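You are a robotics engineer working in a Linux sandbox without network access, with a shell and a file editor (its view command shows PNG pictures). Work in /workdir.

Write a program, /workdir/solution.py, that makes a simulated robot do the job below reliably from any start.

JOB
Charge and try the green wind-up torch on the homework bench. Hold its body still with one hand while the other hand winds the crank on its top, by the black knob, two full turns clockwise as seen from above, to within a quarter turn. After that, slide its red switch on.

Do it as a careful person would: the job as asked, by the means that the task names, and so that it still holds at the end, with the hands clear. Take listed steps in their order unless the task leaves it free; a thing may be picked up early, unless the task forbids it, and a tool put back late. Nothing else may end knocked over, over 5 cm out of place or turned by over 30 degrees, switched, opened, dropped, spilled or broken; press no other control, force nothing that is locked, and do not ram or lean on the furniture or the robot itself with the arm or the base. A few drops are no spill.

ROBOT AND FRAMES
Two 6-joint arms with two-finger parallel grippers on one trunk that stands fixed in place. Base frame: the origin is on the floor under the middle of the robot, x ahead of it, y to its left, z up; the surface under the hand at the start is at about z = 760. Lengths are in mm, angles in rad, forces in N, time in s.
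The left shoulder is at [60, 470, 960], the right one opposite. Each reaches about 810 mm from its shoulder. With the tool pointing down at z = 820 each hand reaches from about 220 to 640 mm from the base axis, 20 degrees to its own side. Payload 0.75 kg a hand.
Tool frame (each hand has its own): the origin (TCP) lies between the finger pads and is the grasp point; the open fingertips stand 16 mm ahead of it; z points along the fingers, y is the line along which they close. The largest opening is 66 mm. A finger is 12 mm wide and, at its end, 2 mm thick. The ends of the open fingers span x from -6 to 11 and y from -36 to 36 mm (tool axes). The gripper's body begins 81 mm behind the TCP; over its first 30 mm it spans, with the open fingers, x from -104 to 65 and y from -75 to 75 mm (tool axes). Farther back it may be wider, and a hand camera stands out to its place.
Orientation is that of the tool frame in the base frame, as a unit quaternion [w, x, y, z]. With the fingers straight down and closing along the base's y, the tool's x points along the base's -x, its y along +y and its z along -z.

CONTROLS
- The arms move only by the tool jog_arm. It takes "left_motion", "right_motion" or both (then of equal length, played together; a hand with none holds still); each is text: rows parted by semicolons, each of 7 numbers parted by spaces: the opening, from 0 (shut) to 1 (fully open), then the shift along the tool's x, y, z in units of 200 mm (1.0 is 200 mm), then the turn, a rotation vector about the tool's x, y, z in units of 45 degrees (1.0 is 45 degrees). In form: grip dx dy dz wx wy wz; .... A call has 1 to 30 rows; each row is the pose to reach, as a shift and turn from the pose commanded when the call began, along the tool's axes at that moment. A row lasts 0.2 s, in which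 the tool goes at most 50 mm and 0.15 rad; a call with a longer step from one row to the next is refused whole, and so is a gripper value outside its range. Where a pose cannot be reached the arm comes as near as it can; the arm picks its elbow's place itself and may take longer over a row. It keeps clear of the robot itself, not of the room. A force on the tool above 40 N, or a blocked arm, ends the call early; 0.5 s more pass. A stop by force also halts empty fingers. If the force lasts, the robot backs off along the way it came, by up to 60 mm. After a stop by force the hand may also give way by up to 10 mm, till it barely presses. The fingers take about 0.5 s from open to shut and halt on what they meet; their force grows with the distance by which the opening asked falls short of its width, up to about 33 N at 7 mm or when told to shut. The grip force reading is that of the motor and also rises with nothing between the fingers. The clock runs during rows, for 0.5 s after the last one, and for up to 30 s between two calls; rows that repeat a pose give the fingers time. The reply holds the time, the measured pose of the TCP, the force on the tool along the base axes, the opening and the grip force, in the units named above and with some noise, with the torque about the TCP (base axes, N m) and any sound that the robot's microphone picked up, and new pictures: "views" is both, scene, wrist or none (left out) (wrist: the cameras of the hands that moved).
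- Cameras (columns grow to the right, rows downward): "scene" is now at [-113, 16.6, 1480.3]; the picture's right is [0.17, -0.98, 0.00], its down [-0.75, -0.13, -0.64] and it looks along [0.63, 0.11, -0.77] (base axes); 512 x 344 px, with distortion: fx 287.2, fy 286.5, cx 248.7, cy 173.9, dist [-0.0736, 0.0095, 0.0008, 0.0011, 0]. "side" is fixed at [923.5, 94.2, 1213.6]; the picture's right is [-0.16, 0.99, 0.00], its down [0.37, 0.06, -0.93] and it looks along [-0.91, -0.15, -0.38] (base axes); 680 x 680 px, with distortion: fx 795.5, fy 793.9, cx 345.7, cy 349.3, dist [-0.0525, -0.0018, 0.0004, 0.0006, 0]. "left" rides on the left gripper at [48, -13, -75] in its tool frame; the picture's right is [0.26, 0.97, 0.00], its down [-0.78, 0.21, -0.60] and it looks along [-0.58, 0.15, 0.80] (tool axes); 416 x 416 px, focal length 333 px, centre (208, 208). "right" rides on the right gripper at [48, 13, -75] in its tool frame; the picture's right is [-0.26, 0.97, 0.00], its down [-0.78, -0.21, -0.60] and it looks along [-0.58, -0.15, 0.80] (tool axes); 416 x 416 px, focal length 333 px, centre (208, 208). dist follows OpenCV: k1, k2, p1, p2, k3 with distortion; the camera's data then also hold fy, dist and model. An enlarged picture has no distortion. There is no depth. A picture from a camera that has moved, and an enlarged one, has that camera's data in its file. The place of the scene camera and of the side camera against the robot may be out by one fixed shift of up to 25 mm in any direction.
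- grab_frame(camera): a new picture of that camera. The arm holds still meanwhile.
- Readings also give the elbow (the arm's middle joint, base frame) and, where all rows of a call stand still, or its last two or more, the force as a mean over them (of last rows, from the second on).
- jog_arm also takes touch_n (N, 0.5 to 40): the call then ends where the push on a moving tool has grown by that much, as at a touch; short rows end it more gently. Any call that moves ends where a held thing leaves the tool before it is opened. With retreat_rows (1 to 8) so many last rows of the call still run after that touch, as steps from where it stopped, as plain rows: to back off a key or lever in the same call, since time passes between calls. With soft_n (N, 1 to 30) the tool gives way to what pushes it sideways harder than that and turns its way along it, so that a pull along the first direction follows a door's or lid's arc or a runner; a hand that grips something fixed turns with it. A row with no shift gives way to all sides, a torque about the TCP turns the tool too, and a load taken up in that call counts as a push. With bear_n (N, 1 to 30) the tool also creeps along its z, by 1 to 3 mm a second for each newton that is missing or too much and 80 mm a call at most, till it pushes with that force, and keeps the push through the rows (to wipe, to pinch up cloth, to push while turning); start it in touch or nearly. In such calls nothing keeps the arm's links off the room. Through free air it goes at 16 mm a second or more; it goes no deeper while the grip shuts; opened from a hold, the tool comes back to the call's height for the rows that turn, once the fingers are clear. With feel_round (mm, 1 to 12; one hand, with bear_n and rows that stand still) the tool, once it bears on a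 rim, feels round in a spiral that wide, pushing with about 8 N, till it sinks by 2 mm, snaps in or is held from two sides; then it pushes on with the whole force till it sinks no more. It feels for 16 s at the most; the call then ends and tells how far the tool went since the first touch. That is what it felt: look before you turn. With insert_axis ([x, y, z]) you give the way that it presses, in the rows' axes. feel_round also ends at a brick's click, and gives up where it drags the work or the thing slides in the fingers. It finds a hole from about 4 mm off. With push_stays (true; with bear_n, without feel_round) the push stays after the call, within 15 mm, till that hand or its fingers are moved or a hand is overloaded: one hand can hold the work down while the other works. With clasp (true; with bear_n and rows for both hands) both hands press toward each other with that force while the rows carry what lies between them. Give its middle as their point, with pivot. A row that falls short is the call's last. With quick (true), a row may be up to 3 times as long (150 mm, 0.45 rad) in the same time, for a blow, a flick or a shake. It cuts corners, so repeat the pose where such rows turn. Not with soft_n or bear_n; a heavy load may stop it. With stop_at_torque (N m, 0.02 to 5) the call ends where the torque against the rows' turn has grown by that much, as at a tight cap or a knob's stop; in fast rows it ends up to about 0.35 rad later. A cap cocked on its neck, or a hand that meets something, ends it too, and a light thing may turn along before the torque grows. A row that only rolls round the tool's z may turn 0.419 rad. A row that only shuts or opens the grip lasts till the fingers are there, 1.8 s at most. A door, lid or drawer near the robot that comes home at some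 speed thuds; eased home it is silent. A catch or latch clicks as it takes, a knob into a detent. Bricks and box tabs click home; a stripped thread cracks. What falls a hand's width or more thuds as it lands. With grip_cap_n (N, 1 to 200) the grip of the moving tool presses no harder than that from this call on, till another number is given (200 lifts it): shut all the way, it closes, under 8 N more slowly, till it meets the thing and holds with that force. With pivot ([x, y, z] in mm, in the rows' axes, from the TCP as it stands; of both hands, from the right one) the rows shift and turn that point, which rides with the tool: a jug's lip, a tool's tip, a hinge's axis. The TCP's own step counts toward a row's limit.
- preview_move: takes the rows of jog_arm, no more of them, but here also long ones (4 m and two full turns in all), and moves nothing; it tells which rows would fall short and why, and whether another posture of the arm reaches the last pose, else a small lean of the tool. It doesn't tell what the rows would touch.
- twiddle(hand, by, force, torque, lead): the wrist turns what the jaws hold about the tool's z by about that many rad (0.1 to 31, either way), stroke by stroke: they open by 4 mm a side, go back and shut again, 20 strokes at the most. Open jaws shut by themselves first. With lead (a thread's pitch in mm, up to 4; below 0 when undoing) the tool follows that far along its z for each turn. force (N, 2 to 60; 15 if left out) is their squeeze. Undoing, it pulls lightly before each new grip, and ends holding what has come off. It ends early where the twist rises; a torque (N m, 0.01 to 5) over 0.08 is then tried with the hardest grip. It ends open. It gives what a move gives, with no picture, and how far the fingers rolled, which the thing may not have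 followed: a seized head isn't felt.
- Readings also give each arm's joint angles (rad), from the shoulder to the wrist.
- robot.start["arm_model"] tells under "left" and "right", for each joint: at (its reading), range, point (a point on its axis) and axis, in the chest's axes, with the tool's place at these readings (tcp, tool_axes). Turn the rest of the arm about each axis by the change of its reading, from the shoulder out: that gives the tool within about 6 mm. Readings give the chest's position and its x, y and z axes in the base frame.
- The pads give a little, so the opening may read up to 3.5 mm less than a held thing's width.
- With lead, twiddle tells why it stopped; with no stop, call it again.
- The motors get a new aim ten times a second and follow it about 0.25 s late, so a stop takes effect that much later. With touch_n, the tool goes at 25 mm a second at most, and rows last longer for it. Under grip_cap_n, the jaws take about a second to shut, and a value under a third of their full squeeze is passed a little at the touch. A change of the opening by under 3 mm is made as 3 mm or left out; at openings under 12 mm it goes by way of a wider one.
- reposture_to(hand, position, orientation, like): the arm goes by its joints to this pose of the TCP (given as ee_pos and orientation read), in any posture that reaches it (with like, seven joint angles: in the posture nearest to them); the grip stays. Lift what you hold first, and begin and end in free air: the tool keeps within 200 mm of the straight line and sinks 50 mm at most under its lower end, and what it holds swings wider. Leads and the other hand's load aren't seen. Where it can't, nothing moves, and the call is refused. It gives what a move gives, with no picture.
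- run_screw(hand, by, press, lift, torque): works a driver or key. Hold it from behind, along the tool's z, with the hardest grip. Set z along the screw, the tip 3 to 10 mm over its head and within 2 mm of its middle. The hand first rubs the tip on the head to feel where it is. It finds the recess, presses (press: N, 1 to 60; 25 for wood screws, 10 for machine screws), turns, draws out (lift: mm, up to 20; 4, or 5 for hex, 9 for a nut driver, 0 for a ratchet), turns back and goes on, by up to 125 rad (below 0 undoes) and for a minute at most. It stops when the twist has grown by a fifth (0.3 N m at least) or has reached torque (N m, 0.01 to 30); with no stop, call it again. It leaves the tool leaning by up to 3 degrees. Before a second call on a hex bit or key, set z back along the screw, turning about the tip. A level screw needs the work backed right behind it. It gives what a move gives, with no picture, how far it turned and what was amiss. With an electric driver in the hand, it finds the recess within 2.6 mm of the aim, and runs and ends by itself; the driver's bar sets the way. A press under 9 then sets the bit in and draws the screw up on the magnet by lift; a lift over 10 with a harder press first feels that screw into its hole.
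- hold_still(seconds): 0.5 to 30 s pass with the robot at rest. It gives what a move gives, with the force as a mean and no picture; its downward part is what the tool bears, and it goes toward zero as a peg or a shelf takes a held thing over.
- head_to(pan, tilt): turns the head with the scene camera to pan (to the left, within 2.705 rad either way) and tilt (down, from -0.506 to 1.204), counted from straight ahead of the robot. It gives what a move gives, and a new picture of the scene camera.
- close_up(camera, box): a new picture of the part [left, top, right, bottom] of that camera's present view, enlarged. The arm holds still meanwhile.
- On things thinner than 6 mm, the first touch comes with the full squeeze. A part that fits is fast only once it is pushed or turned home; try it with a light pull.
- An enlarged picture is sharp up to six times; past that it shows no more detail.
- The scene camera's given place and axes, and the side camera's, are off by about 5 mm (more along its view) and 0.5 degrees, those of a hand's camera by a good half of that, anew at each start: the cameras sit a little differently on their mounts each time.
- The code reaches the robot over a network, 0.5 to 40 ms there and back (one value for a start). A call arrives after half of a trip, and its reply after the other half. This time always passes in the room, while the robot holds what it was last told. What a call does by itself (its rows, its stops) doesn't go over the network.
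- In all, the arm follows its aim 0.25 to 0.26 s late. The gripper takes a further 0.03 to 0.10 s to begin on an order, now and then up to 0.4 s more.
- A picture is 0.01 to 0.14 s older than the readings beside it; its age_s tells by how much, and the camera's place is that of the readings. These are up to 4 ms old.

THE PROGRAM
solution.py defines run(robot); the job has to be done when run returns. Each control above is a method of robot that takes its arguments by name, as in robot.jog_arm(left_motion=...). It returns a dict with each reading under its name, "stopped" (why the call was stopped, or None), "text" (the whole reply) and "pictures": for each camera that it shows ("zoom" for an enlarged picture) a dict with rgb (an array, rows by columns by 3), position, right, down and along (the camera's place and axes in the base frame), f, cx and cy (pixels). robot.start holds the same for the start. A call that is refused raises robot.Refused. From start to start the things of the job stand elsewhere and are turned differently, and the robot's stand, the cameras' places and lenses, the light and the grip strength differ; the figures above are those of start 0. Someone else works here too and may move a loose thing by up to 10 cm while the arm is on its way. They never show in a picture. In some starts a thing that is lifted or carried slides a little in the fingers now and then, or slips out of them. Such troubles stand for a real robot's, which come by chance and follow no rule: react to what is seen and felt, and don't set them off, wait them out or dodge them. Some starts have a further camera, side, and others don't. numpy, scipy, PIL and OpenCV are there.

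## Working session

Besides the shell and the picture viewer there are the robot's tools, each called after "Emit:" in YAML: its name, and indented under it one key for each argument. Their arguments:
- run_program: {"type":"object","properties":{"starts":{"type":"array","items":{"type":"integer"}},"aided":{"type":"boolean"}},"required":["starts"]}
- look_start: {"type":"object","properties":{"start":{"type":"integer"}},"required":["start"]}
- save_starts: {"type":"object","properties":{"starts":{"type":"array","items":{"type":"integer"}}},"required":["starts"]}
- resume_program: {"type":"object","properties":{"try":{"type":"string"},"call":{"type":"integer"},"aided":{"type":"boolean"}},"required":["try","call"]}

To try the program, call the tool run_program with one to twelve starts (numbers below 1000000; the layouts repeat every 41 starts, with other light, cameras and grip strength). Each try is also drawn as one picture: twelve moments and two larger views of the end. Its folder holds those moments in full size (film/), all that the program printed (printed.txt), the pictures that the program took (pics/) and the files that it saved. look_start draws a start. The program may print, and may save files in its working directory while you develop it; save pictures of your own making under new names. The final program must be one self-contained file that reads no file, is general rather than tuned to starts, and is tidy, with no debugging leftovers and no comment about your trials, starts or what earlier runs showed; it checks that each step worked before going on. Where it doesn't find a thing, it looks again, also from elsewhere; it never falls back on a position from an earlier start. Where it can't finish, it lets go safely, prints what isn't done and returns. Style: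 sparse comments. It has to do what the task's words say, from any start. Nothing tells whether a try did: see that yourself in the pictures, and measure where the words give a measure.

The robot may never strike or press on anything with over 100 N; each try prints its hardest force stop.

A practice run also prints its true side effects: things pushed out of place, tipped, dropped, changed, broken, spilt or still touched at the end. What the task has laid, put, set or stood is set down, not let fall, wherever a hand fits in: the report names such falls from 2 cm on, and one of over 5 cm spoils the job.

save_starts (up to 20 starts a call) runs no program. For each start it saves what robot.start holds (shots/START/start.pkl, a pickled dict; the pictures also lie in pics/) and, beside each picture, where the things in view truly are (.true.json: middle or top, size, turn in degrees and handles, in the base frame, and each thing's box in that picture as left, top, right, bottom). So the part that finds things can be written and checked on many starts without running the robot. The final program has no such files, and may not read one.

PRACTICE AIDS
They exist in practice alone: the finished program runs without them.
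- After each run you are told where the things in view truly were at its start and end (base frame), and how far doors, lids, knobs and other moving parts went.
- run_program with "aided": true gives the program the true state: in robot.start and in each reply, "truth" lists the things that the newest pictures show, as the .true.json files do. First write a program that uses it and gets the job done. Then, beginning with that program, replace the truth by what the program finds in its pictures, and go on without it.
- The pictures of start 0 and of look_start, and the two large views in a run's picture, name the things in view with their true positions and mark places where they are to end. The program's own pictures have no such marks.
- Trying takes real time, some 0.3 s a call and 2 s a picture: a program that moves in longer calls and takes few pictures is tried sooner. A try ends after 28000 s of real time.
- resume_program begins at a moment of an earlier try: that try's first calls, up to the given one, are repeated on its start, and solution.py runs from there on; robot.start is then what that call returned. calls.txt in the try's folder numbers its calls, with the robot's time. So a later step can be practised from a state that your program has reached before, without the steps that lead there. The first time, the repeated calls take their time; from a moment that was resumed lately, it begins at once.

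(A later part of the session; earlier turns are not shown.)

```bash
cd /workdir && for s in 90 99; do echo == $s; awk '/>> wind/{exit} {print}' runs/045_start$s/log.txt | grep -E '^(>>|!!)|SUNK| T \[' | sed -E 's/lag=\[[^]]*\] //' | awk '/>> carry/{p=1} /^>> (inspect|grasp)/{p=0; print} p{print}' | cut -c1-190; done
```

```text
== 90
>> inspect right [52.9 -0.  26.2]/-180/45
>> grasp right [52.9 -0.  26.2]/-180/45
>> carry right [430. -30. 760.]/-90/0
  r t=26.4 rows=6 tool=[508.8 -86.9 805.9] F=[14.7, 9.9, -16.2] gap=54.8/32.9   T [534.0, -45.0, 803.0] yaw -117.0 tilt 1 crank -0.0 sw 0.0
  r t=28.4 rows=5 tool=[511.  -83.6 825.9] F=[1.8, 0.7, -10.1] gap=37.8/33.0   T [543.0, -43.0, 789.0] yaw -121.0 tilt 13 crank 2.6 sw 0.0
    SUNK 34.23517505023046
>> release right
  r t=29.4 rows=1 tool=[511.1 -83.5 826. ] F=[5.4, 4.1, -1.7] gap=37.8/32.6   T [543.0, -43.0, 789.0] yaw -120.0 tilt 13 crank 2.7 sw 0.0
  r t=31.1 rows=3 tool=[511.  -83.8 825.6] F=[-3.3, -2.5, 0.1] gap=65.9/0.1   T [540.0, -36.0, 782.0] yaw -125.0 tilt 0 crank 2.7 sw 0.0
  r t=32.2 rows=3 tool=[510.9 -83.2 869.2] F=[-2.5, -0.1, -8.7] gap=65.9/0.1   T [540.0, -36.0, 782.0] yaw -125.0 tilt 0 crank 2.7 sw 0.0
>> inspect right [52.9 -0.  26.2]/-180/45
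>> grasp right [52.9 -0.  26.2]/-180/45
>> carry right [430. -30. 760.]/-90/0
  r t=49.5 rows=6 tool=[512.  -79.6 811. ] F=[13.9, 10.6, -13.9] gap=54.5/32.8   T [537.0, -38.0, 789.0] yaw -125.0 tilt 2 crank 2.3 sw 0.0
  r t=50.6 rows=3 tool=[511.6 -80.8 817.2] F=[12.5, 9.0, -15.2] gap=54.5/32.6   T [537.0, -39.0, 795.0] yaw -125.0 tilt 2 crank 2.3 sw 0.0
    SUNK 19.631400410782764
  r t=52.2 rows=4 tool=[512.1 -79.1 804.5] F=[1.3, 0.4, 6.4] gap=54.8/32.7   T [537.0, -37.0, 783.0] yaw -124.0 tilt 1 crank 2.3 sw 0.0
>> release right
  r t=53.0 rows=1 tool=[513.1 -79.  805.2] F=[-3.0, -0.6, -1.2] gap=54.5/32.6   T [538.0, -37.0, 784.0] yaw -124.0 tilt 1 crank 2.3 sw 0.0
  r t=54.3 rows=3 tool=[513.5 -79.2 805.5] F=[-1.0, -2.2, -1.0] gap=65.6/0.1   T [538.0, -36.0, 782.0] yaw -124.0 tilt 0 crank 3.4 sw 0.0
  r t=56.3 rows=7 tool=[ 495.2 -106.9  846.9] F=[11.0, 9.4, -10.8] gap=65.6/0.1   T [538.0, -36.0, 782.0] yaw -125.0 tilt 0 crank 3.4 sw 0.0
  r t=57.2 rows=2 tool=[ 496.5 -107.5  869.5] F=[-2.1, 0.0, -7.1] gap=65.6/0.1   T [538.0, -36.0, 782.0] yaw -125.0 tilt 0 crank 3.4 sw 0.0
>> inspect right [58.5 -0.  28.7]/-180/30
>> grasp right [58.5 -0.  28.7]/-180/30
>> carry right [430. -45. 760.]/-90/0
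  r t=73.3 rows=6 tool=[510.2 -89.8 809.6] F=[-1.1, -1.9, -12.9] gap=55.1/33.3   T [537.0, -39.0, 802.0] yaw -124.0 tilt 3 crank 3.4 sw 0.0
  r t=74.6 rows=4 tool=[511.5 -88.4 826.1] F=[3.0, 4.5, -8.5] gap=55.4/0.6   T [536.0, -40.0, 788.0] yaw -125.0 tilt 4 crank 6.5 sw 0.0
    SUNK 24.560199681051486
  r t=76.1 rows=4 tool=[514.  -86.5 835.3] F=[-5.5, -3.2, -0.5] gap=0.0/24.9 stopped in row 1 (right hand): the held thing left the tool; the commanded pose is now the measured one ['stopped
>> release right
  r t=76.9 rows=1 tool=[514.9 -87.2 835.3] F=[7.0, 6.4, -4.2] gap=0.0/24.4   T [537.0, -36.0, 782.0] yaw -126.0 tilt 0 crank 12.9 sw 0.0
  r t=78.4 rows=3 tool=[514.7 -88.  834.1] F=[13.4, 10.1, -3.6] gap=65.9/0.0   T [537.0, -36.0, 782.0] yaw -126.0 tilt 0 crank 12.9 sw 0.0
  r t=79.5 rows=3 tool=[514.5 -90.4 872.5] F=[-2.5, -2.0, -8.4] gap=65.9/0.1   T [537.0, -36.0, 782.0] yaw -126.0 tilt 0 crank 12.9 sw 0.0
>> inspect right [58.5 -0.  28.7]/-180/30
>> grasp right [58.5 -0.  28.7]/-180/30
>> carry right [430. -45. 760.]/-90/0
  r t=96.3 rows=6 tool=[509.9 -88.2 811.9] F=[1.5, 2.2, -13.8] gap=54.5/32.8   T [535.0, -37.0, 804.0] yaw -127.0 tilt 1 crank 12.9 sw 0.0
  r t=97.6 rows=4 tool=[508.8 -89.  820.6] F=[-1.0, -0.5, -13.9] gap=54.5/32.7   T [534.0, -38.0, 812.0] yaw -127.0 tilt 2 crank 12.9 sw 0.0
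    SUNK 0
  r t=100.2 rows=9 tool=[ 444.1 -102.6  811.5] F=[13.7, 10.5, -12.0] gap=54.5/32.9   T [439.0, -40.0, 806.0] yaw -95.0 tilt 1 crank 12.9 sw 0.0
    SUNK 0
  r t=101.4 rows=2 tool=[ 431.6 -103.7  811.6] F=[14.3, 12.0, -12.2] gap=54.5/32.8   T [420.0, -40.0, 806.0] yaw -89.0 tilt 1 crank 12.9 sw 0.0
    SUNK 0
  r t=103.4 rows=6 tool=[434.1 -98.6 801. ] F=[-2.8, -3.8, 18.7] gap=54.8/33.0   T [424.0, -36.0, 782.0] yaw -90.0 tilt 0 crank 12.7 sw 0.1
>> release right
  r t=104.1 rows=1 tool=[434.3 -98.5 801.4] F=[-8.7, -6.9, -0.6] gap=54.8/33.2   T [424.0, -36.0, 783.0] yaw -90.0 tilt 0 crank 12.7 sw 0.1
  r t=105.5 rows=3 tool=[434.8 -98.  802.5] F=[-7.3, -4.0, -1.8] gap=65.6/0.1   T [424.0, -36.0, 782.0] yaw -90.0 tilt 0 crank 12.7 sw 0.1
  r t=107.4 rows=7 tool=[ 434.6 -126.   842.6] F=[13.4, 9.6, -8.1] gap=65.6/0.1   T [424.0, -36.0, 782.0] yaw -90.0 tilt 0 crank 12.7 sw 0.1
  r t=108.3 rows=2 tool=[ 435.  -126.5  870.9] F=[-3.0, -0.3, -8.9] gap=65.6/0.0   T [424.0, -36.0, 782.0] yaw -90.0 tilt 0 crank 12.7 sw 0.1
  r t=109.5 rows=2 tool=[ 434.8 -127.2  889.1] F=[-2.6, 0.0, -9.9] gap=65.6/0.0   T [424.0, -36.0, 782.0] yaw -90.0 tilt 0 crank 12.7 sw 0.1
  r t=114.2 rows=15 tool=[ 296.2 -380.6 1083.6] F=[10.9, 5.8, 5.5] gap=65.6/0.1   T [424.0, -36.0, 782.0] yaw -90.0 tilt 0 crank 12.7 sw 0.1
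>> inspect left [-45.5  -0.   27.1]/0/40
>> grasp left [-45.5  -0.   27.1]/0/40
== 99
>> inspect right [-14.7   0.   32.8]/-180/-20
>> grasp right [-14.7   0.   32.8]/-180/-20
>> carry right [410.   0. 760.]/90/0
  r t=23.7 rows=6 tool=[439.2 -55.1 812.8] F=[-0.1, -0.7, -13.7] gap=54.6/33.2   T [453.0, -47.0, 803.0] yaw 31.0 tilt 1 crank -0.0 sw 0.0
  r t=25.2 rows=5 tool=[439.7 -55.5 825. ] F=[0.8, -0.9, -13.2] gap=54.6/33.4   T [453.0, -48.0, 816.0] yaw 31.0 tilt 1 crank -0.0 sw 0.0
    SUNK 0
  r t=27.8 rows=9 tool=[422.9 -38.9 817.4] F=[-15.8, -15.3, -1.2] gap=54.6/33.0   T [430.0, -27.0, 806.0] yaw 61.0 tilt 1 crank -0.0 sw 0.0
    SUNK 0.016187681835694148
  r t=30.9 rows=9 tool=[411.3 -16.7 821.7] F=[-15.9, -15.9, 2.4] gap=54.6/32.7   T [411.0, -3.0, 782.0] yaw 90.0 tilt 0 crank -1.6 sw 0.0
    SUNK 27.90160561804393
  r t=32.1 rows=2 tool=[413.2 -14.  821.5] F=[-15.4, -15.7, 8.1] gap=54.6/32.5   T [413.0, -1.0, 783.0] yaw 90.0 tilt 0 crank -1.6 sw 0.0
>> release right
  r t=32.8 rows=1 tool=[414.4 -13.9 822.2] F=[0.4, 0.6, -1.0] gap=54.6/32.6   T [415.0, 0.0, 783.0] yaw 90.0 tilt 0 crank -1.6 sw 0.0
  r t=34.1 rows=3 tool=[414.5 -13.4 822.4] F=[-6.8, -4.9, -0.6] gap=65.6/0.0   T [415.0, 0.0, 782.0] yaw 90.0 tilt 0 crank -1.6 sw 0.0
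  r t=35.7 rows=5 tool=[416.7 -14.2 854.5] F=[-1.1, -1.8, -9.7] gap=65.6/0.1   T [415.0, 0.0, 782.0] yaw 90.0 tilt 0 crank -1.6 sw 0.0
  r t=36.6 rows=2 tool=[416.4 -14.1 869.5] F=[0.1, -0.3, -8.9] gap=65.6/0.0   T [415.0, 0.0, 782.0] yaw 90.0 tilt 0 crank -1.6 sw 0.0
>> inspect right [-45.5  -0.   27.1]/0/40
>> grasp right [-45.5  -0.   27.1]/0/40
```

Emit:
run_program:
  starts: [103,107,108,112,114,116,117,118,119,120,122,87]
  aided: true

```text
start 103: the program ran to its end; ended at 387 s after 305 calls; force stops 0; side effects: none; picture: runs/046_start103/film.png
truly, at the start (base frame, mm): wind-up torch middle [454.0, 9.0, 782.0], turned -47.0 degrees; torch crank middle [464.0, -35.0, 823.0], turned to 0.0 degrees (shut 0.0, open 360.0); wind-up torch switch middle [421.0, 38.0, 811.0], slid to 0.0 (shut 0.0, open 14.0); reading award middle [430.0, -250.0, 760.0], its own corners [[360.0, -358.0, 760.0], [508.0, -352.0, 760.0], [500.0, -143.0, 760.0], [352.0, -148.0, 760.0]], 100% lying open; rubber stamp middle [615.0, -90.0, 794.0], turned -85.0 degrees
truly, at the end (base frame, mm): wind-up torch middle [469.0, 20.0, 782.0], turned -80.0 degrees; torch crank middle [453.0, -17.0, 823.0], turned to 732.7 degrees (shut 0.0, open 360.0); wind-up torch switch middle [460.0, 48.0, 811.0], slid to 14.0 (shut 0.0, open 14.0); reading award middle [430.0, -250.0, 760.0], its own corners [[360.0, -358.0, 760.0], [508.0, -352.0, 760.0], [500.0, -143.0, 760.0], [352.0, -148.0, 760.0]], 100% lying open; hundreds rod bottom bead middle [595.0, -505.0, 781.0], slid to -0.0 (shut 0.0, open 23.0); big pink eraser middle [615.0, -385.0, 769.0], turned -82.0 degrees
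truly, parts that move: torch crank turns from 0 (shut) to 360 (open) degrees: 0 at the start, 0 to 732.9 on the way, 732.7 at the end; wind-up torch switch slides from 0 (shut) to 14 (open) mm: 0 at the start, 0 to 14 on the way, 14 at the end; battery tester key slides from 0 (shut) to 2 (open) mm: -0 at the start, -0 to -0 on the way, -0 at the end; hundreds rod bottom bead slides from 0 (shut) to 23 (open) mm: -0 at the start, -0 to -0 on the way, -0 at the end; bench left drawer slides from 0 (shut) to 328 (open) mm: 0 at the start, 0 to 0 on the way, 0 at the end; bench right drawer slides from 0 (shut) to 328 (open) mm: 0 at the start, 0 to 0 on the way, 0 at the end; label maker power key slides from 0 (shut) to 2 (open) mm: -0 at the start, -0 to -0 on the way, -0 at the end; label maker delete key slides from 0 (shut) to 2 (open) mm: -0 at the start, -0 to -0 on the way, -0 at the end
355 !! NOSIGHT

start 107: the program ran to its end; ended at 331 s after 266 calls; force stops 0; side effects: none; picture: runs/046_start107/film.png
truly, at the start (base frame, mm): wind-up torch middle [454.0, 41.0, 782.0], turned -46.0 degrees; torch crank middle [464.0, -3.0, 823.0], turned to 0.0 degrees (shut 0.0, open 360.0); wind-up torch switch middle [421.0, 70.0, 811.0], slid to 0.0 (shut 0.0, open 14.0); reading award middle [330.0, -250.0, 760.0], its own corners [[260.0, -358.0, 760.0], [408.0, -352.0, 760.0], [400.0, -142.0, 760.0], [252.0, -148.0, 760.0]], 100% lying open; rubber stamp middle [515.0, -90.0, 794.0], turned -85.0 degrees; sums worksheet middle [580.0, 250.0, 760.0], its own corners [[475.0, 324.0, 760.0], [475.0, 176.0, 760.0], [685.0, 176.0, 760.0], [685.0, 324.0, 760.0]], 100% lying open; battery tester key middle [505.0, 423.0, 779.0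], slid to -0.0 (shut 0.0, open 2.0)
truly, at the end (base frame, mm): wind-up torch middle [396.0, 19.0, 782.0], turned -97.0 degrees; torch crank middle [369.0, -13.0, 823.0], turned to 728.5 degrees (shut 0.0, open 360.0); wind-up torch switch middle [395.0, 48.0, 811.0], slid to 14.0 (shut 0.0, open 14.0); reading award middle [330.0, -250.0, 760.0], its own corners [[260.0, -358.0, 760.0], [408.0, -352.0, 760.0], [400.0, -142.0, 760.0], [252.0, -148.0, 760.0]], 100% lying open; battery tester key middle [505.0, 423.0, 779.0], slid to -0.0 (shut 0.0, open 2.0); hundreds rod bottom bead middle [495.0, -505.0, 781.0], slid to -0.0 (shut 0.0, open 23.0); big pink eraser middle [515.0, -385.0, 769.0], turned -82.0 degrees; hundreds rod third bead middle [520.0, -505.0, 781.0], slid to -0.0 (shut 0.0, open 23.0); battery tester middle [525.0, 455.0, 775.0], turned -90.0 degrees; tens rod bottom bead middle [495.0, -555.0, 781.0], slid to -0.0 (shut 0.0, open 23.0); hundreds rod second bead middle [544.0, -505.0, 781.0], slid to -0.0 (shut 0.0, open 23.0); tens rod third bead middle [520.0, -555.0, 781.0], slid to -0.0 (shut 0.0, open 23.0); hundreds rod top bead middle [569.0, -505.0, 781.0], slid to -0.0 (shut 0.0, open 23.0); ones rod bottom bead middle [495.0, -605.0, 781.0], slid to -0.0 (shut 0.0, open 23.0); calculator plus key middle [508.0, 578.0, 776.0], slid to -0.0 (shut 0.0, open 2.0); tens rod second bead middle [544.0, -555.0, 781.0], slid to -0.0 (shut 0.0, open 23.0)
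truly, parts that move: torch crank turns from 0 (shut) to 360 (open) degrees: 0 at the start, -1.7 to 728.5 on the way, 728.5 at the end; wind-up torch switch slides from 0 (shut) to 14 (open) mm: 0 at the start, 0 to 14 on the way, 14 at the end; battery tester key slides from 0 (shut) to 2 (open) mm: -0 at the start, -0 to -0 on the way, -0 at the end; calculator plus key slides from 0 (shut) to 2 (open) mm: -0 at the start, -0 to -0 on the way, -0 at the end; calculator equals key slides from 0 (shut) to 2 (open) mm: -0 at the start, -0 to -0 on the way, -0 at the end; calculator minus key slides from 0 (shut) to 2 (open) mm: -0 at the start, -0 to -0 on the way, -0 at the end; calculator zero key slides from 0 (shut) to 2 (open) mm: -0 at the start, -0 to -0 on the way, -0 at the end; calculator three key slides from 0 (shut) to 2 (open) mm: -0 at the start, -0 to -0 on the way, -0 at the end

start 108: the program ran to its end; ended at 361 s after 288 calls; force stops 0; side effects: none; picture: runs/046_start108/film.png
truly, at the start (base frame, mm): wind-up torch middle [390.0, 18.0, 782.0], turned -113.0 degrees; torch crank middle [354.0, -9.0, 823.0], turned to 0.0 degrees (shut 0.0, open 360.0); wind-up torch switch middle [404.0, 59.0, 811.0], slid to 0.0 (shut 0.0, open 14.0); reading award middle [430.0, -300.0, 760.0], its own corners [[360.0, -408.0, 760.0], [508.0, -402.0, 760.0], [500.0, -192.0, 760.0], [352.0, -198.0, 760.0]], 100% lying open; rubber stamp middle [615.0, -140.0, 794.0], turned -85.0 degrees; battery tester key middle [605.0, 373.0, 779.0], slid to -0.0 (shut 0.0, open 2.0)
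truly, at the end (base frame, mm): wind-up torch middle [503.0, 48.0, 782.0], turned -88.0 degrees; torch crank middle [481.0, 14.0, 823.0], turned to 732.1 degrees (shut 0.0, open 360.0); wind-up torch switch middle [497.0, 78.0, 811.0], slid to 14.0 (shut 0.0, open 14.0); reading award middle [430.0, -300.0, 760.0], its own corners [[360.0, -408.0, 760.0], [508.0, -402.0, 760.0], [500.0, -192.0, 760.0], [352.0, -198.0, 760.0]], 100% lying open; big pink eraser middle [615.0, -435.0, 769.0], turned -82.0 degrees; battery tester middle [625.0, 405.0, 775.0], turned -90.0 degrees
truly, parts that move: torch crank turns from 0 (shut) to 360 (open) degrees: 0 at the start, -3 to 732.2 on the way, 732.1 at the end; wind-up torch switch slides from 0 (shut) to 14 (open) mm: 0 at the start, 0 to 14 on the way, 14 at the end; battery tester key slides from 0 (shut) to 2 (open) mm: -0 at the start, -0 to -0 on the way, -0 at the end; bench left drawer slides from 0 (shut) to 328 (open) mm: 0 at the start, 0 to 0 on the way, 0 at the end; bench right drawer slides from 0 (shut) to 328 (open) mm: 0 at the start, 0 to 0 on the way, 0 at the end; label maker power key slides from 0 (shut) to 2 (open) mm: -0 at the start, -0 to -0 on the way, -0 at the end; label maker delete key slides from 0 (shut) to 2 (open) mm: -0 at the start, -0 to -0 on the way, -0 at the end; label maker s key slides from 0 (shut) to 2 (open) mm: -0 at the start, -0 to -0 on the way, -0 at the end
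356 !! NOSIGHT

start 112: the program ran to its end; ended at 353 s after 286 calls; force stops 0; side effects: none; picture: runs/046_start112/film.png
truly, at the start (base frame, mm): wind-up torch middle [388.0, -7.0, 782.0], turned -135.0 degrees; torch crank middle [344.0, -18.0, 823.0], turned to 0.0 degrees (shut 0.0, open 360.0); wind-up torch switch middle [416.0, 27.0, 811.0], slid to 0.0 (shut 0.0, open 14.0); rubber stamp middle [565.0, -190.0, 794.0], turned -85.0 degrees; reading award middle [380.0, -350.0, 760.0], its own corners [[310.0, -458.0, 760.0], [458.0, -452.0, 760.0], [450.0, -242.0, 760.0], [302.0, -248.0, 760.0]], 100% lying open; battery tester key middle [555.0, 323.0, 779.0], slid to -0.0 (shut 0.0, open 2.0); sums worksheet middle [630.0, 150.0, 760.0], its own corners [[525.0, 224.0, 760.0], [525.0, 76.0, 760.0], [735.0, 76.0, 760.0], [735.0, 224.0, 760.0]], 100% lying open; battery tester middle [575.0, 355.0, 775.0], turned -90.0 degrees; red ink pad middle [650.0, -205.0, 766.0], turned -90.0 degrees
truly, at the end (base frame, mm): wind-up torch middle [382.0, -14.0, 782.0], turned -90.0 degrees; torch crank middle [360.0, -48.0, 823.0], turned to 731.3 degrees (shut 0.0, open 360.0); wind-up torch switch middle [379.0, 15.0, 811.0], slid to 14.0 (shut 0.0, open 14.0); reading award middle [380.0, -350.0, 760.0], its own corners [[310.0, -458.0, 760.0], [458.0, -452.0, 760.0], [450.0, -242.0, 760.0], [302.0, -248.0, 760.0]], 100% lying open; battery tester middle [575.0, 355.0, 775.0], turned -90.0 degrees; big pink eraser middle [565.0, -485.0, 769.0], turned -82.0 degrees; rubber stamp middle [565.0, -190.0, 794.0], turned -85.0 degrees; hundreds rod bottom bead middle [545.0, -605.0, 781.0], slid to -0.0 (shut 0.0, open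 23.0); reading log pad middle [620.0, -345.0, 764.0], turned -92.0 degrees
truly, parts that move: torch crank turns from 0 (shut) to 360 (open) degrees: 0 at the start, -2.3 to 731.3 on the way, 731.3 at the end; wind-up torch switch slides from 0 (shut) to 14 (open) mm: 0 at the start, 0 to 14 on the way, 14 at the end; battery tester key slides from 0 (shut) to 2 (open) mm: -0 at the start, -0 to -0 on the way, -0 at the end; calculator plus key slides from 0 (shut) to 2 (open) mm: -0 at the start, -0 to -0 on the way, -0 at the end; calculator equals key slides from 0 (shut) to 2 (open) mm: -0 at the start, -0 to -0 on the way, -0 at the end; calculator zero key slides from 0 (shut) to 2 (open) mm: -0 at the start, -0 to -0 on the way, -0 at the end; calculator minus key slides from 0 (shut) to 2 (open) mm: -0 at the start, -0 to -0 on the way, -0 at the end; calculator clear key slides from 0 (shut) to 2 (open) mm: -0 at the start, -0 to -0 on the way, -0 at the end

start 114: the program ran to its end; ended at 313 s after 245 calls; force stops 0; side effects: none; picture: runs/046_start114/film.png
truly, at the start (base frame, mm): wind-up torch middle [443.0, -64.0, 782.0], turned -64.0 degrees; torch crank middle [439.0, -109.0, 823.0], turned to 0.0 degrees (shut 0.0, open 360.0); wind-up torch switch middle [420.0, -27.0, 811.0], slid to 0.0 (shut 0.0, open 14.0); reading award middle [430.0, -350.0, 760.0], its own corners [[360.0, -458.0, 760.0], [508.0, -452.0, 760.0], [500.0, -243.0, 760.0], [352.0, -248.0, 760.0]], 100% lying open; rubber stamp middle [615.0, -190.0, 794.0], turned -85.0 degrees; reading log pad middle [670.0, -345.0, 764.0], turned -92.0 degrees; big pink eraser middle [615.0, -485.0, 769.0], turned -82.0 degrees
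truly, at the end (base frame, mm): wind-up torch middle [448.0, -43.0, 782.0], turned -77.0 degrees; torch crank middle [433.0, -80.0, 823.0], turned to 733.0 degrees (shut 0.0, open 360.0); wind-up torch switch middle [437.0, -15.0, 811.0], slid to 14.0 (shut 0.0, open 14.0); reading award middle [430.0, -350.0, 760.0], its own corners [[360.0, -458.0, 760.0], [508.0, -452.0, 760.0], [500.0, -243.0, 760.0], [352.0, -248.0, 760.0]], 100% lying open; battery tester key middle [605.0, 323.0, 779.0], slid to -0.0 (shut 0.0, open 2.0); calculator plus key middle [608.0, 478.0, 776.0], slid to -0.0 (shut 0.0, open 2.0); calculator equals key middle [607.0, 504.0, 776.0], slid to -0.0 (shut 0.0, open 2.0)
truly, parts that move: torch crank turns from 0 (shut) to 360 (open) degrees: 0 at the start, -1 to 733 on the way, 733 at the end; wind-up torch switch slides from 0 (shut) to 14 (open) mm: 0 at the start, 0 to 14 on the way, 14 at the end; battery tester key slides from 0 (shut) to 2 (open) mm: -0 at the start, -0 to -0 on the way, -0 at the end; calculator plus key slides from 0 (shut) to 2 (open) mm: -0 at the start, -0 to -0 on the way, -0 at the end; bench right drawer slides from 0 (shut) to 328 (open) mm: 0 at the start, 0 to 0 on the way, 0 at the end; label maker power key slides from 0 (shut) to 2 (open) mm: -0 at the start, -0 to -0 on the way, -0 at the end; label maker delete key slides from 0 (shut) to 2 (open) mm: -0 at the start, -0 to -0 on the way, -0 at the end; label maker s key slides from 0 (shut) to 2 (open) mm: -0 at the start, -0 to -0 on the way, -0 at the end

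start 116: the program ran to its end; ended at 330 s after 271 calls; force stops 0; side effects: none; picture: runs/046_start116/film.png
truly, at the start (base frame, mm): wind-up torch middle [387.0, 89.0, 782.0], turned -28.0 degrees; torch crank middle [409.0, 50.0, 823.0], turned to 0.0 degrees (shut 0.0, open 360.0); wind-up torch switch middle [346.0, 106.0, 811.0], slid to 0.0 (shut 0.0, open 14.0); reading award middle [380.0, -300.0, 760.0], its own corners [[310.0, -408.0, 760.0], [458.0, -402.0, 760.0], [450.0, -192.0, 760.0], [302.0, -198.0, 760.0]], 100% lying open; rubber stamp middle [565.0, -140.0, 794.0], turned -85.0 degrees; battery tester key middle [555.0, 373.0, 779.0], slid to -0.0 (shut 0.0, open 2.0); sums worksheet middle [630.0, 200.0, 760.0], its own corners [[525.0, 274.0, 760.0], [525.0, 126.0, 760.0], [735.0, 126.0, 760.0], [735.0, 274.0, 760.0]], 100% lying open; battery tester middle [575.0, 405.0, 775.0], turned -90.0 degrees; red ink pad middle [650.0, -155.0, 766.0], turned -90.0 degrees; reading log pad middle [620.0, -295.0, 764.0], turned -92.0 degrees; bench left drawer middle [473.0, 364.0, 647.0], slid to 0.0 (shut 0.0, open 328.0); rechargeable battery middle [678.0, 374.0, 771.0], turned -90.0 degrees
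truly, at the end (base frame, mm): wind-up torch middle [370.0, 53.0, 782.0], turned -86.0 degrees; torch crank middle [350.0, 16.0, 823.0], turned to 727.6 degrees (shut 0.0, open 360.0); wind-up torch switch middle [364.0, 82.0, 811.0], slid to 14.0 (shut 0.0, open 14.0); reading award middle [380.0, -300.0, 760.0], its own corners [[310.0, -408.0, 760.0], [458.0, -402.0, 760.0], [450.0, -192.0, 760.0], [302.0, -198.0, 760.0]], 100% lying open; big pink eraser middle [565.0, -435.0, 769.0], turned -82.0 degrees; hundreds rod bottom bead middle [545.0, -555.0, 781.0], slid to -0.0 (shut 0.0, open 23.0); battery tester middle [575.0, 405.0, 775.0], turned -90.0 degrees; hundreds rod third bead middle [570.0, -555.0, 781.0], slid to -0.0 (shut 0.0, open 23.0); tens rod bottom bead middle [545.0, -605.0, 781.0], slid to -0.0 (shut 0.0, open 23.0)
truly, parts that move: torch crank turns from 0 (shut) to 360 (open) degrees: 0 at the start, -1.1 to 727.6 on the way, 727.6 at the end; wind-up torch switch slides from 0 (shut) to 14 (open) mm: 0 at the start, 0 to 14 on the way, 14 at the end; battery tester key slides from 0 (shut) to 2 (open) mm: -0 at the start, -0 to -0 on the way, -0 at the end; bench left drawer slides from 0 (shut) to 328 (open) mm: 0 at the start, 0 to 0 on the way, 0 at the end; calculator equals key slides from 0 (shut) to 2 (open) mm: -0 at the start, -0 to -0 on the way, -0 at the end; hundreds rod bottom bead slides from 0 (shut) to 23 (open) mm: -0 at the start, -0 to -0 on the way, -0 at the end; hundreds rod third bead slides from 0 (shut) to 23 (open) mm: -0 at the start, -0 to -0 on the way, -0 at the end; tens rod bottom bead slides from 0 (shut) to 23 (open) mm: -0 at the start, -0 to -0 on the way, -0 at the end

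start 117: the program ran to its end; ended at 331 s after 253 calls; force stops 0; side effects: none; picture: runs/046_start117/film.png
truly, at the start (base frame, mm): wind-up torch middle [429.0, -107.0, 782.0], turned 176.0 degrees; torch crank middle [393.0, -81.0, 823.0], turned to 0.0 degrees (shut 0.0, open 360.0); wind-up torch switch middle [473.0, -106.0, 811.0], slid to 0.0 (shut 0.0, open 14.0); reading award middle [430.0, -350.0, 760.0], its own corners [[360.0, -458.0, 760.0], [508.0, -452.0, 760.0], [500.0, -243.0, 760.0], [352.0, -248.0, 760.0]], 100% lying open; rubber stamp middle [615.0, -190.0, 794.0], turned -85.0 degrees; sums worksheet middle [680.0, 150.0, 760.0], its own corners [[575.0, 224.0, 760.0], [575.0, 76.0, 760.0], [785.0, 76.0, 760.0], [785.0, 224.0, 760.0]], 100% lying open; battery tester key middle [605.0, 323.0, 779.0], slid to -0.0 (shut 0.0, open 2.0)
truly, at the end (base frame, mm): wind-up torch middle [420.0, -94.0, 782.0], turned -78.0 degrees; torch crank middle [405.0, -130.0, 823.0], turned to 734.3 degrees (shut 0.0, open 360.0); wind-up torch switch middle [410.0, -66.0, 811.0], slid to 14.0 (shut 0.0, open 14.0); reading award middle [430.0, -350.0, 760.0], its own corners [[360.0, -458.0, 760.0], [508.0, -452.0, 760.0], [500.0, -243.0, 760.0], [352.0, -248.0, 760.0]], 100% lying open; battery tester key middle [605.0, 323.0, 779.0], slid to -0.0 (shut 0.0, open 2.0); calculator plus key middle [608.0, 478.0, 776.0], slid to -0.0 (shut 0.0, open 2.0)
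truly, parts that move: torch crank turns from 0 (shut) to 360 (open) degrees: 0 at the start, -1 to 734.3 on the way, 734.3 at the end; wind-up torch switch slides from 0 (shut) to 14 (open) mm: 0 at the start, 0 to 14 on the way, 14 at the end; battery tester key slides from 0 (shut) to 2 (open) mm: -0 at the start, -0 to -0 on the way, -0 at the end; bench right drawer slides from 0 (shut) to 328 (open) mm: 0 at the start, 0 to 0 on the way, 0 at the end; label maker power key slides from 0 (shut) to 2 (open) mm: -0 at the start, -0 to -0 on the way, -0 at the end; bench left drawer slides from 0 (shut) to 328 (open) mm: 0 at the start, 0 to 0 on the way, 0 at the end; label maker delete key slides from 0 (shut) to 2 (open) mm: -0 at the start, -0 to -0 on the way, -0 at the end; calculator plus key slides from 0 (shut) to 2 (open) mm: -0 at the start, -0 to -0 on the way, -0 at the end

start 118: the program ran to its end; ended at 361 s after 293 calls; force stops 0; side effects: none; picture: runs/046_start118/film.png
truly, at the start (base frame, mm): wind-up torch middle [437.0, 112.0, 782.0], turned -9.0 degrees; torch crank middle [471.0, 83.0, 823.0], turned to 0.0 degrees (shut 0.0, open 360.0); wind-up torch switch middle [393.0, 115.0, 811.0], slid to 0.0 (shut 0.0, open 14.0); battery tester key middle [605.0, 323.0, 779.0], slid to -0.0 (shut 0.0, open 2.0); battery tester middle [625.0, 355.0, 775.0], turned -90.0 degrees; bench left drawer middle [523.0, 314.0, 647.0], slid to 0.0 (shut 0.0, open 328.0); sums worksheet middle [680.0, 150.0, 760.0], its own corners [[575.0, 224.0, 760.0], [575.0, 76.0, 760.0], [785.0, 76.0, 760.0], [785.0, 224.0, 760.0]], 100% lying open
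truly, at the end (base frame, mm): wind-up torch middle [404.0, 73.0, 782.0], turned -94.0 degrees; torch crank middle [379.0, 41.0, 823.0], turned to 732.3 degrees (shut 0.0, open 360.0); wind-up torch switch middle [402.0, 103.0, 811.0], slid to 14.0 (shut 0.0, open 14.0); reading award middle [430.0, -350.0, 760.0], its own corners [[360.0, -458.0, 760.0], [508.0, -452.0, 760.0], [500.0, -242.0, 760.0], [352.0, -248.0, 760.0]], 100% lying open; battery tester key middle [605.0, 323.0, 779.0], slid to -0.0 (shut 0.0, open 2.0); calculator equals key middle [607.0, 504.0, 776.0], slid to -0.0 (shut 0.0, open 2.0); battery tester middle [625.0, 355.0, 775.0], turned -90.0 degrees
truly, parts that move: torch crank turns from 0 (shut) to 360 (open) degrees: 0 at the start, 0 to 732.3 on the way, 732.3 at the end; wind-up torch switch slides from 0 (shut) to 14 (open) mm: 0 at the start, 0 to 14 on the way, 14 at the end; battery tester key slides from 0 (shut) to 2 (open) mm: -0 at the start, -0 to -0 on the way, -0 at the end; bench left drawer slides from 0 (shut) to 328 (open) mm: 0 at the start, 0 to 0 on the way, 0 at the end; calculator equals key slides from 0 (shut) to 2 (open) mm: -0 at the start, -0 to -0 on the way, -0 at the end; calculator three key slides from 0 (shut) to 2 (open) mm: -0 at the start, -0 to -0 on the way, -0 at the end; calculator zero key slides from 0 (shut) to 2 (open) mm: -0 at the start, -0 to -0 on the way, -0 at the end; bench right drawer slides from 0 (shut) to 328 (open) mm: 0 at the start, 0 to 0 on the way, 0 at the end

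start 119: the program ran to its end; ended at 352 s after 272 calls; force stops 0; side effects: none; picture: runs/046_start119/film.png
truly, at the start (base frame, mm): wind-up torch middle [392.0, 22.0, 782.0], turned 60.0 degrees; torch crank middle [431.0, 43.0, 823.0], turned to 0.0 degrees (shut 0.0, open 360.0); wind-up torch switch middle [373.0, -18.0, 811.0], slid to 0.0 (shut 0.0, open 14.0); reading award middle [380.0, -200.0, 760.0], its own corners [[310.0, -308.0, 760.0], [458.0, -302.0, 760.0], [450.0, -93.0, 760.0], [302.0, -98.0, 760.0]], 100% lying open; rubber stamp middle [565.0, -40.0, 794.0], turned -85.0 degrees
truly, at the end (base frame, mm): wind-up torch middle [417.0, 32.0, 782.0], turned 91.0 degrees; torch crank middle [439.0, 66.0, 823.0], turned to 732.7 degrees (shut 0.0, open 360.0); wind-up torch switch middle [421.0, 3.0, 811.0], slid to 14.0 (shut 0.0, open 14.0); reading award middle [380.0, -200.0, 760.0], its own corners [[310.0, -308.0, 760.0], [458.0, -302.0, 760.0], [450.0, -93.0, 760.0], [302.0, -98.0, 760.0]], 100% lying open; hundreds rod bottom bead middle [545.0, -455.0, 781.0], slid to -0.0 (shut 0.0, open 23.0); tens rod bottom bead middle [545.0, -505.0, 781.0], slid to -0.0 (shut 0.0, open 23.0); battery tester key middle [555.0, 473.0, 779.0], slid to -0.0 (shut 0.0, open 2.0); hundreds rod third bead middle [570.0, -455.0, 781.0], slid to -0.0 (shut 0.0, open 23.0); big pink eraser middle [565.0, -335.0, 769.0], turned -82.0 degrees; tens rod third bead middle [570.0, -505.0, 781.0], slid to -0.0 (shut 0.0, open 23.0); ones rod bottom bead middle [545.0, -555.0, 781.0], slid to -0.0 (shut 0.0, open 23.0); hundreds rod second bead middle [594.0, -455.0, 781.0], slid to -0.0 (shut 0.0, open 23.0); battery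 tester middle [575.0, 505.0, 775.0], turned -90.0 degrees; tens rod second bead middle [594.0, -505.0, 781.0], slid to -0.0 (shut 0.0, open 23.0); ones rod third bead middle [570.0, -555.0, 781.0], slid to -0.0 (shut 0.0, open 23.0); hundreds rod top bead middle [619.0, -455.0, 781.0], slid to -0.0 (shut 0.0, open 23.0)
truly, parts that move: torch crank turns from 0 (shut) to 360 (open) degrees: 0 at the start, -0.1 to 732.7 on the way, 732.7 at the end; wind-up torch switch slides from 0 (shut) to 14 (open) mm: 0 at the start, 0 to 14 on the way, 14 at the end; battery tester key slides from 0 (shut) to 2 (open) mm: -0 at the start, -0 to -0 on the way, -0 at the end; hundreds rod bottom bead slides from 0 (shut) to 23 (open) mm: -0 at the start, -0 to -0 on the way, -0 at the end; tens rod bottom bead slides from 0 (shut) to 23 (open) mm: -0 at the start, -0 to -0 on the way, -0 at the end; hundreds rod third bead slides from 0 (shut) to 23 (open) mm: -0 at the start, -0 to -0 on the way, -0 at the end; tens rod third bead slides from 0 (shut) to 23 (open) mm: -0 at the start, -0 to -0 on the way, -0 at the end; ones rod bottom bead slides from 0 (shut) to 23 (open) mm: -0 at the start, -0 to -0 on the way, -0 at the end
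23 !! NOSIGHT

start 120: the program ran to its end; ended at 321 s after 242 calls; force stops 0; side effects: none; picture: runs/046_start120/film.png
truly, at the start (base frame, mm): wind-up torch middle [406.0, -10.0, 782.0], turned -87.0 degrees; torch crank middle [384.0, -49.0, 823.0], turned to 0.0 degrees (shut 0.0, open 360.0); wind-up torch switch middle [399.0, 34.0, 811.0], slid to 0.0 (shut 0.0, open 14.0); reading award middle [480.0, -300.0, 760.0], its own corners [[410.0, -408.0, 760.0], [558.0, -402.0, 760.0], [550.0, -192.0, 760.0], [402.0, -198.0, 760.0]], 100% lying open
truly, at the end (base frame, mm): wind-up torch middle [460.0, -33.0, 782.0], turned -94.0 degrees; torch crank middle [435.0, -64.0, 823.0], turned to 734.8 degrees (shut 0.0, open 360.0); wind-up torch switch middle [458.0, -3.0, 811.0], slid to 14.0 (shut 0.0, open 14.0); reading award middle [480.0, -300.0, 760.0], its own corners [[410.0, -408.0, 760.0], [558.0, -402.0, 760.0], [550.0, -192.0, 760.0], [402.0, -198.0, 760.0]], 100% lying open
truly, parts that move: torch crank turns from 0 (shut) to 360 (open) degrees: 0 at the start, 0 to 734.9 on the way, 734.8 at the end; wind-up torch switch slides from 0 (shut) to 14 (open) mm: 0 at the start, 0 to 14 on the way, 14 at the end; bench right drawer slides from 0 (shut) to 328 (open) mm: 0 at the start, 0 to 0 on the way, 0 at the end; battery tester key slides from 0 (shut) to 2 (open) mm: -0 at the start, -0 to -0 on the way, -0 at the end; bench left drawer slides from 0 (shut) to 328 (open) mm: 0 at the start, 0 to 0 on the way, 0 at the end; label maker power key slides from 0 (shut) to 2 (open) mm: -0 at the start, -0 to -0 on the way, -0 at the end; label maker delete key slides from 0 (shut) to 2 (open) mm: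 -0 at the start, -0 to -0 on the way, -0 at the end
21 !! NOSIGHT

start 122: the program ran to its end; ended at 340 s after 280 calls; force stops 0; side effects: none; picture: runs/046_start122/film.png
truly, at the start (base frame, mm): wind-up torch middle [416.0, -43.0, 782.0], turned 94.0 degrees; torch crank middle [436.0, -3.0, 823.0], turned to 0.0 degrees (shut 0.0, open 360.0); wind-up torch switch middle [423.0, -87.0, 811.0], slid to 0.0 (shut 0.0, open 14.0); battery tester key middle [505.0, 223.0, 779.0], slid to -0.0 (shut 0.0, open 2.0); battery tester middle [525.0, 255.0, 775.0], turned -90.0 degrees; sums worksheet middle [580.0, 50.0, 760.0], its own corners [[475.0, 124.0, 760.0], [475.0, -24.0, 760.0], [685.0, -24.0, 760.0], [685.0, 124.0, 760.0]], 100% lying open; calculator plus key middle [508.0, 378.0, 776.0], slid to -0.0 (shut 0.0, open 2.0); rubber stamp middle [515.0, -290.0, 794.0], turned -85.0 degrees; calculator minus key middle [534.0, 379.0, 776.0], slid to -0.0 (shut 0.0, open 2.0); rechargeable battery middle [628.0, 224.0, 771.0], turned -90.0 degrees; calculator equals key middle [507.0, 404.0, 776.0], slid to -0.0 (shut 0.0, open 2.0); calculator times key middle [560.0, 381.0, 776.0], slid to -0.0 (shut 0.0, open 2.0); calculator three key middle [533.0, 405.0, 776.0], slid to -0.0 (shut 0.0, open 2.0); rechargeable battery middle [628.0, 286.0, 771.0], turned -90.0 degrees; calculator zero key middle [505.0, 430.0, 776.0], slid to -0.0 (shut 0.0, open 2.0); calculator six key middle [559.0, 407.0, 776.0], slid to -0.0 (shut 0.0, open 2.0)
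truly, at the end (base frame, mm): wind-up torch middle [416.0, -46.0, 782.0], turned 93.0 degrees; torch crank middle [437.0, -11.0, 823.0], turned to 732.3 degrees (shut 0.0, open 360.0); wind-up torch switch middle [421.0, -75.0, 811.0], slid to 14.0 (shut 0.0, open 14.0); reading award middle [330.0, -450.0, 760.0], its own corners [[260.0, -558.0, 760.0], [408.0, -552.0, 760.0], [400.0, -342.0, 760.0], [252.0, -348.0, 760.0]], 100% lying open; calculator equals key middle [507.0, 404.0, 776.0], slid to -0.0 (shut 0.0, open 2.0); calculator zero key middle [505.0, 430.0, 776.0], slid to -0.0 (shut 0.0, open 2.0); calculator clear key middle [504.0, 456.0, 776.0], slid to -0.0 (shut 0.0, open 2.0); rubber stamp middle [515.0, -290.0, 794.0], turned -85.0 degrees; battery tester key middle [505.0, 223.0, 779.0], slid to -0.0 (shut 0.0, open 2.0); battery tester middle [525.0, 255.0, 775.0], turned -90.0 degrees; calculator middle [565.0, 420.0, 770.0], turned -87.0 degrees; reading log pad middle [570.0, -445.0, 764.0], turned -92.0 degrees; big pink eraser middle [515.0, -585.0, 769.0], turned -82.0 degrees; red ink pad middle [600.0, -305.0, 766.0], turned -90.0 degrees
truly, parts that move: torch crank turns from 0 (shut) to 360 (open) degrees: 0 at the start, 0 to 732.5 on the way, 732.3 at the end; wind-up torch switch slides from 0 (shut) to 14 (open) mm: 0 at the start, 0 to 14 on the way, 14 at the end; battery tester key slides from 0 (shut) to 2 (open) mm: -0 at the start, -0 to -0 on the way, -0 at the end; calculator plus key slides from 0 (shut) to 2 (open) mm: -0 at the start, -0 to -0 on the way, -0 at the end; calculator minus key slides from 0 (shut) to 2 (open) mm: -0 at the start, -0 to -0 on the way, -0 at the end; calculator equals key slides from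 0 (shut) to 2 (open) mm: -0 at the start, -0 to -0 on the way, -0 at the end; calculator times key slides from 0 (shut) to 2 (open) mm: -0 at the start, -0 to -0 on the way, -0 at the end; calculator three key slides from 0 (shut) to 2 (open) mm: -0 at the start, -0 to -0 on the way, -0 at the end

start 87: the program ran to its end; ended at 478 s after 376 calls; force stops 0; side effects: none; picture: runs/046_start87/film.png
truly, at the start (base frame, mm): wind-up torch middle [379.0, -461.0, 782.0], turned -39.0 degrees; torch crank middle [394.0, -503.0, 823.0], turned to 0.0 degrees (shut 0.0, open 360.0); wind-up torch switch middle [342.0, -437.0, 811.0], slid to 0.0 (shut 0.0, open 14.0); rubber stamp middle [371.0, -569.0, 794.0], turned -130.0 degrees; reading award middle [127.0, -552.0, 760.0], its own corners [[2.0, -578.0, 760.0], [110.0, -679.0, 760.0], [253.0, -525.0, 760.0], [145.0, -424.0, 760.0]], 100% lying open; red ink pad middle [421.0, -640.0, 766.0], turned -135.0 degrees
truly, at the end (base frame, mm): wind-up torch middle [472.0, -361.0, 782.0], turned -44.0 degrees; torch crank middle [481.0, -401.0, 823.0], turned to 732.7 degrees (shut 0.0, open 360.0); wind-up torch switch middle [448.0, -344.0, 811.0], slid to 14.0 (shut 0.0, open 14.0); rubber stamp middle [371.0, -569.0, 794.0], turned -130.0 degrees; reading award middle [127.0, -552.0, 760.0], its own corners [[2.0, -578.0, 760.0], [110.0, -679.0, 760.0], [253.0, -525.0, 760.0], [145.0, -424.0, 760.0]], 100% lying open; red ink pad middle [421.0, -640.0, 766.0], turned -135.0 degrees
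truly, parts that move: torch crank turns from 0 (shut) to 360 (open) degrees: 0 at the start, -0.4 to 732.9 on the way, 732.7 at the end; wind-up torch switch slides from 0 (shut) to 14 (open) mm: 0 at the start, 0 to 14 on the way, 14 at the end; bench right drawer slides from 0 (shut) to 328 (open) mm: 0 at the start, 0 to 0 on the way, 0 at the end; label maker power key slides from 0 (shut) to 2 (open) mm: -0 at the start, -0 to -0 on the way, -0 at the end; label maker delete key slides from 0 (shut) to 2 (open) mm: -0 at the start, -0 to -0 on the way, -0 at the end; label maker print key slides from 0 (shut) to 2 (open) mm: -0 at the start, -0 to -0 on the way, -0 at the end; battery tester key slides from 0 (shut) to 2 (open) mm: -0 at the start, -0 to -0 on the way, -0 at the end; label maker z key slides from 0 (shut) to 2 (open) mm: -0 at the start, -0 to -0 on the way, -0 at the end
18 !! NOSIGHT
```

```bash
cd /workdir && python3 dev/sum.py runs/046_*; for s in 103 108; do grep -n -B12 -A3 'NOSIGHT' runs/046_start$s/log.txt | sed -E 's/lag=\[[^]]*\] //' | cut -c1-170; done
```

```text
046_start103 sur carl winr sur NOSIGHT sur carl swil pusl sur |  win d3 y2 z1 t0 swi d0 y0 z0 t0 | Fmax 33 stops 0 sunk 0.3 strokes 17 f 4 sw 3
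046_start107 sur carl winr sur swil pusl sur |  win d4 y2 z1 t0 swi d0 y0 z0 t0 | Fmax 35 stops 0 sunk 0.2 strokes 17 f 8 sw 9
046_start108 sur carl carl winr sur NOSIGHT sur swil pusl sur |  win d5 y3 z1 t0 swi d1 y0 z0 t0 | Fmax 34 stops 0 sunk 27.3 strokes 15 f 5 sw 9
046_start112 sur carr carl winr sur swil pusl sur |  win d4 y2 z1 t0 swi d0 y0 z0 t0 | Fmax 33 stops 1 sunk 0.2 strokes 17 f 5 sw 9
046_start114 sur carr winr sur swil pusl sur |  win d3 y2 z1 t0 swi d1 y0 z0 t0 | Fmax 38 stops 0 sunk 0.0 strokes 15 f 5 sw 9
046_start116 sur carl winr sur swil pusl sur |  win d2 y1 z1 t0 swi d0 y0 z0 t0 | Fmax 29 stops 0 sunk 0.1 strokes 17 f 6 sw 3
046_start117 sur carr carr winr sur swil pusl sur |  win d1 y1 z1 t0 swi d1 y0 z0 t0 | Fmax 37 stops 1 sunk 0.6 strokes 13 f 6 sw 3
046_start118 sur carl winr sur swil pusl sur |  win d1 y0 z1 t0 swi d1 y1 z0 t0 | Fmax 32 stops 0 sunk 1.7 strokes 19 f 4 sw 9
046_start119 sur NOSIGHT sur carr winl sur swir pusr sur |  win d2 y1 z1 t0 swi d0 y1 z0 t0 | Fmax 38 stops 0 sunk 0.2 strokes 16 f 6 sw 9
046_start120 sur NOSIGHT sur winr sur swil pusl sur |  win d4 y2 z1 t0 swi d0 y0 z0 t0 | Fmax 34 stops 0 sunk 0.0 strokes 16 f 6 sw 9
046_start122 sur winl sur swir pusr sur |  win d2 y0 z1 t0 swi d1 y0 z0 t0 | Fmax 35 stops 0 sunk 0.0 strokes 20 f 6 sw 6
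046_start87 sur NOSIGHT sur carr winr sur carr swir pusr pusr sur carr sur |  win d3 y1 z1 t1 swi d1 y1 z1 t0 | Fmax 33 stops 0 sunk 3.0 strokes 15 f 6 sw 12
343-  r t=280.1 rows=18 tool=[447.4 -64.8 885.9] F=[-14.2, -10.2, 2.6] gap=65.7/0.0   T [431.0, 20.0, 782.0] yaw -82.0 tilt 0 crank 732.7 sw 0.0
344-  r t=281.0 rows=2 tool=[437.2 -58.  896. ] F=[18.9, 11.7, -3.5] gap=65.7/0.0   T [431.0, 20.0, 782.0] yaw -82.0 tilt 0 crank 732.7 sw 0.0
345-  r t=281.9 rows=2 tool=[443.9 -64.1 886.4] F=[-16.7, -10.8, 0.1] gap=65.7/0.1   T [431.0, 20.0, 782.0] yaw -82.0 tilt 0 crank 732.7 sw 0.0
346-    LAGS right [[0, -11, -11, 1, -2, -1], [7, 36, 8, 4, 12, 6]]
347-FIT 36 [431.5  20.4 759.3] yaw -80.2 tilt [-0.  -0.2] crank -100.7 slide 0.1 [78, 0, 0, 29, 12] [78, 0, 0, 42, 18] [0.1 0.1 0.5 0.4 0.6 0.1 1.  0.5] g 0.86 0.00 0.3s
348-    corr right [0.  0.5 1. ] [-0.2  0.   0. ]
349->> grasp right [71.5 -0.  27.1]/-180/40
350-  r t=283.1 rows=2 tool=[447.6 -62.3 865.1] F=[-15.3, -11.0, 3.6] gap=65.7/0.1   T [431.0, 20.0, 782.0] yaw -82.0 tilt 0 crank 732.7 sw 0.0
351-FIT 37 [431.4  20.  759.1] yaw -80.2 tilt [ 0.1 -0.1] crank -100.6 slide 0.1 [79, 0, 0, 36, 13] [79, 0, 0, 52, 20] [0.1 0.1 0.4 0.3 0.5 0.1 0.7 0.5] g 0.84 0.00 0.2s
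352-    corr right [-0.2  0.7  2.1] [-0.3 -0.1 -0. ]
353-  r t=284.7 rows=4 tool=[445.3 -63.  826.7] F=[3.3, 3.0, 4.7] gap=65.7/0.0   T [382.0, -27.0, 782.0] yaw -83.0 tilt 0 crank 732.7 sw 0.0
354-FIT 38 None
355:!! NOSIGHT
356->> release right
357-  r t=286.1 rows=3 tool=[445.9 -64.5 868.1] F=[-3.1, -0.8, -9.5] gap=65.7/0.1   T [382.0, -27.0, 782.0] yaw -83.0 tilt 0 crank 732.7 sw 0.0
358->> survey
344-  r t=281.5 rows=2 tool=[ 444.9 -119.3  893.9] F=[18.1, 8.9, -4.4] gap=65.8/0.0   T [440.0, -27.0, 782.0] yaw -88.0 tilt 0 crank 732.1 sw 0.0
345-  r t=282.5 rows=2 tool=[ 451.6 -122.3  886.4] F=[-15.2, -6.6, 0.4] gap=65.8/0.1   T [440.0, -27.0, 782.0] yaw -88.0 tilt 0 crank 732.1 sw 0.0
346-    LAGS right [[-3, -12, -10, 5, -9, -6], [6, 31, 14, 10, 9, -4]]
347-FIT 38 [436.9 -26.1 752.4] yaw -87.1 tilt [-1.  -0.2] crank -101.1 slide 0.2 [67, 0, 0, 27, 16] [73, 0, 0, 40, 16] [0.2 0.1 0.6 0.4 0.7 0.2 1.  0.5] g 0.88 0.00 0.2s
348-    corr right [2.3 0.4 7.7] [-0.2  1.   0. ]
349->> grasp right [71.5 -0.  27.1]/-180/40
350-  r t=283.9 rows=3 tool=[ 440.5 -110.   866.4] F=[4.6, 0.8, 5.5] gap=65.8/0.0   T [441.0, -26.0, 782.0] yaw -88.0 tilt 0 crank 732.1 sw 0.0
351-FIT 39 [437.6 -25.4 761.1] yaw -86.9 tilt [-0.2  0.4] crank -100.9 slide 0.2 [75, 0, 0, 36, 14] [78, 0, 0, 50, 21] [0.2 0.1 0.4 0.3 0.5 0.1 0.8 0.5] g 0.92 0.00 0.2s
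352-    corr right [ 2.7 -0.3  6. ] [0.2 1.2 0. ]
353-  r t=285.1 rows=2 tool=[ 443.2 -108.3  866.3] F=[-14.4, -9.8, 3.8] gap=65.8/0.1   T [501.0, 48.0, 782.0] yaw -89.0 tilt 0 crank 732.2 sw 0.0
354-  r t=286.4 rows=4 tool=[ 441.6 -108.6  824.9] F=[4.3, 1.3, 5.0] gap=65.8/0.1   T [501.0, 48.0, 782.0] yaw -89.0 tilt 0 crank 732.2 sw 0.0
355-FIT 40 None
356:!! NOSIGHT
357->> release right
358-  r t=288.0 rows=4 tool=[ 440.6 -109.1  870.8] F=[-2.7, -1.0, -8.9] gap=65.8/0.2   T [501.0, 48.0, 782.0] yaw -89.0 tilt 0 crank 732.2 sw 0.0
359->> survey
```

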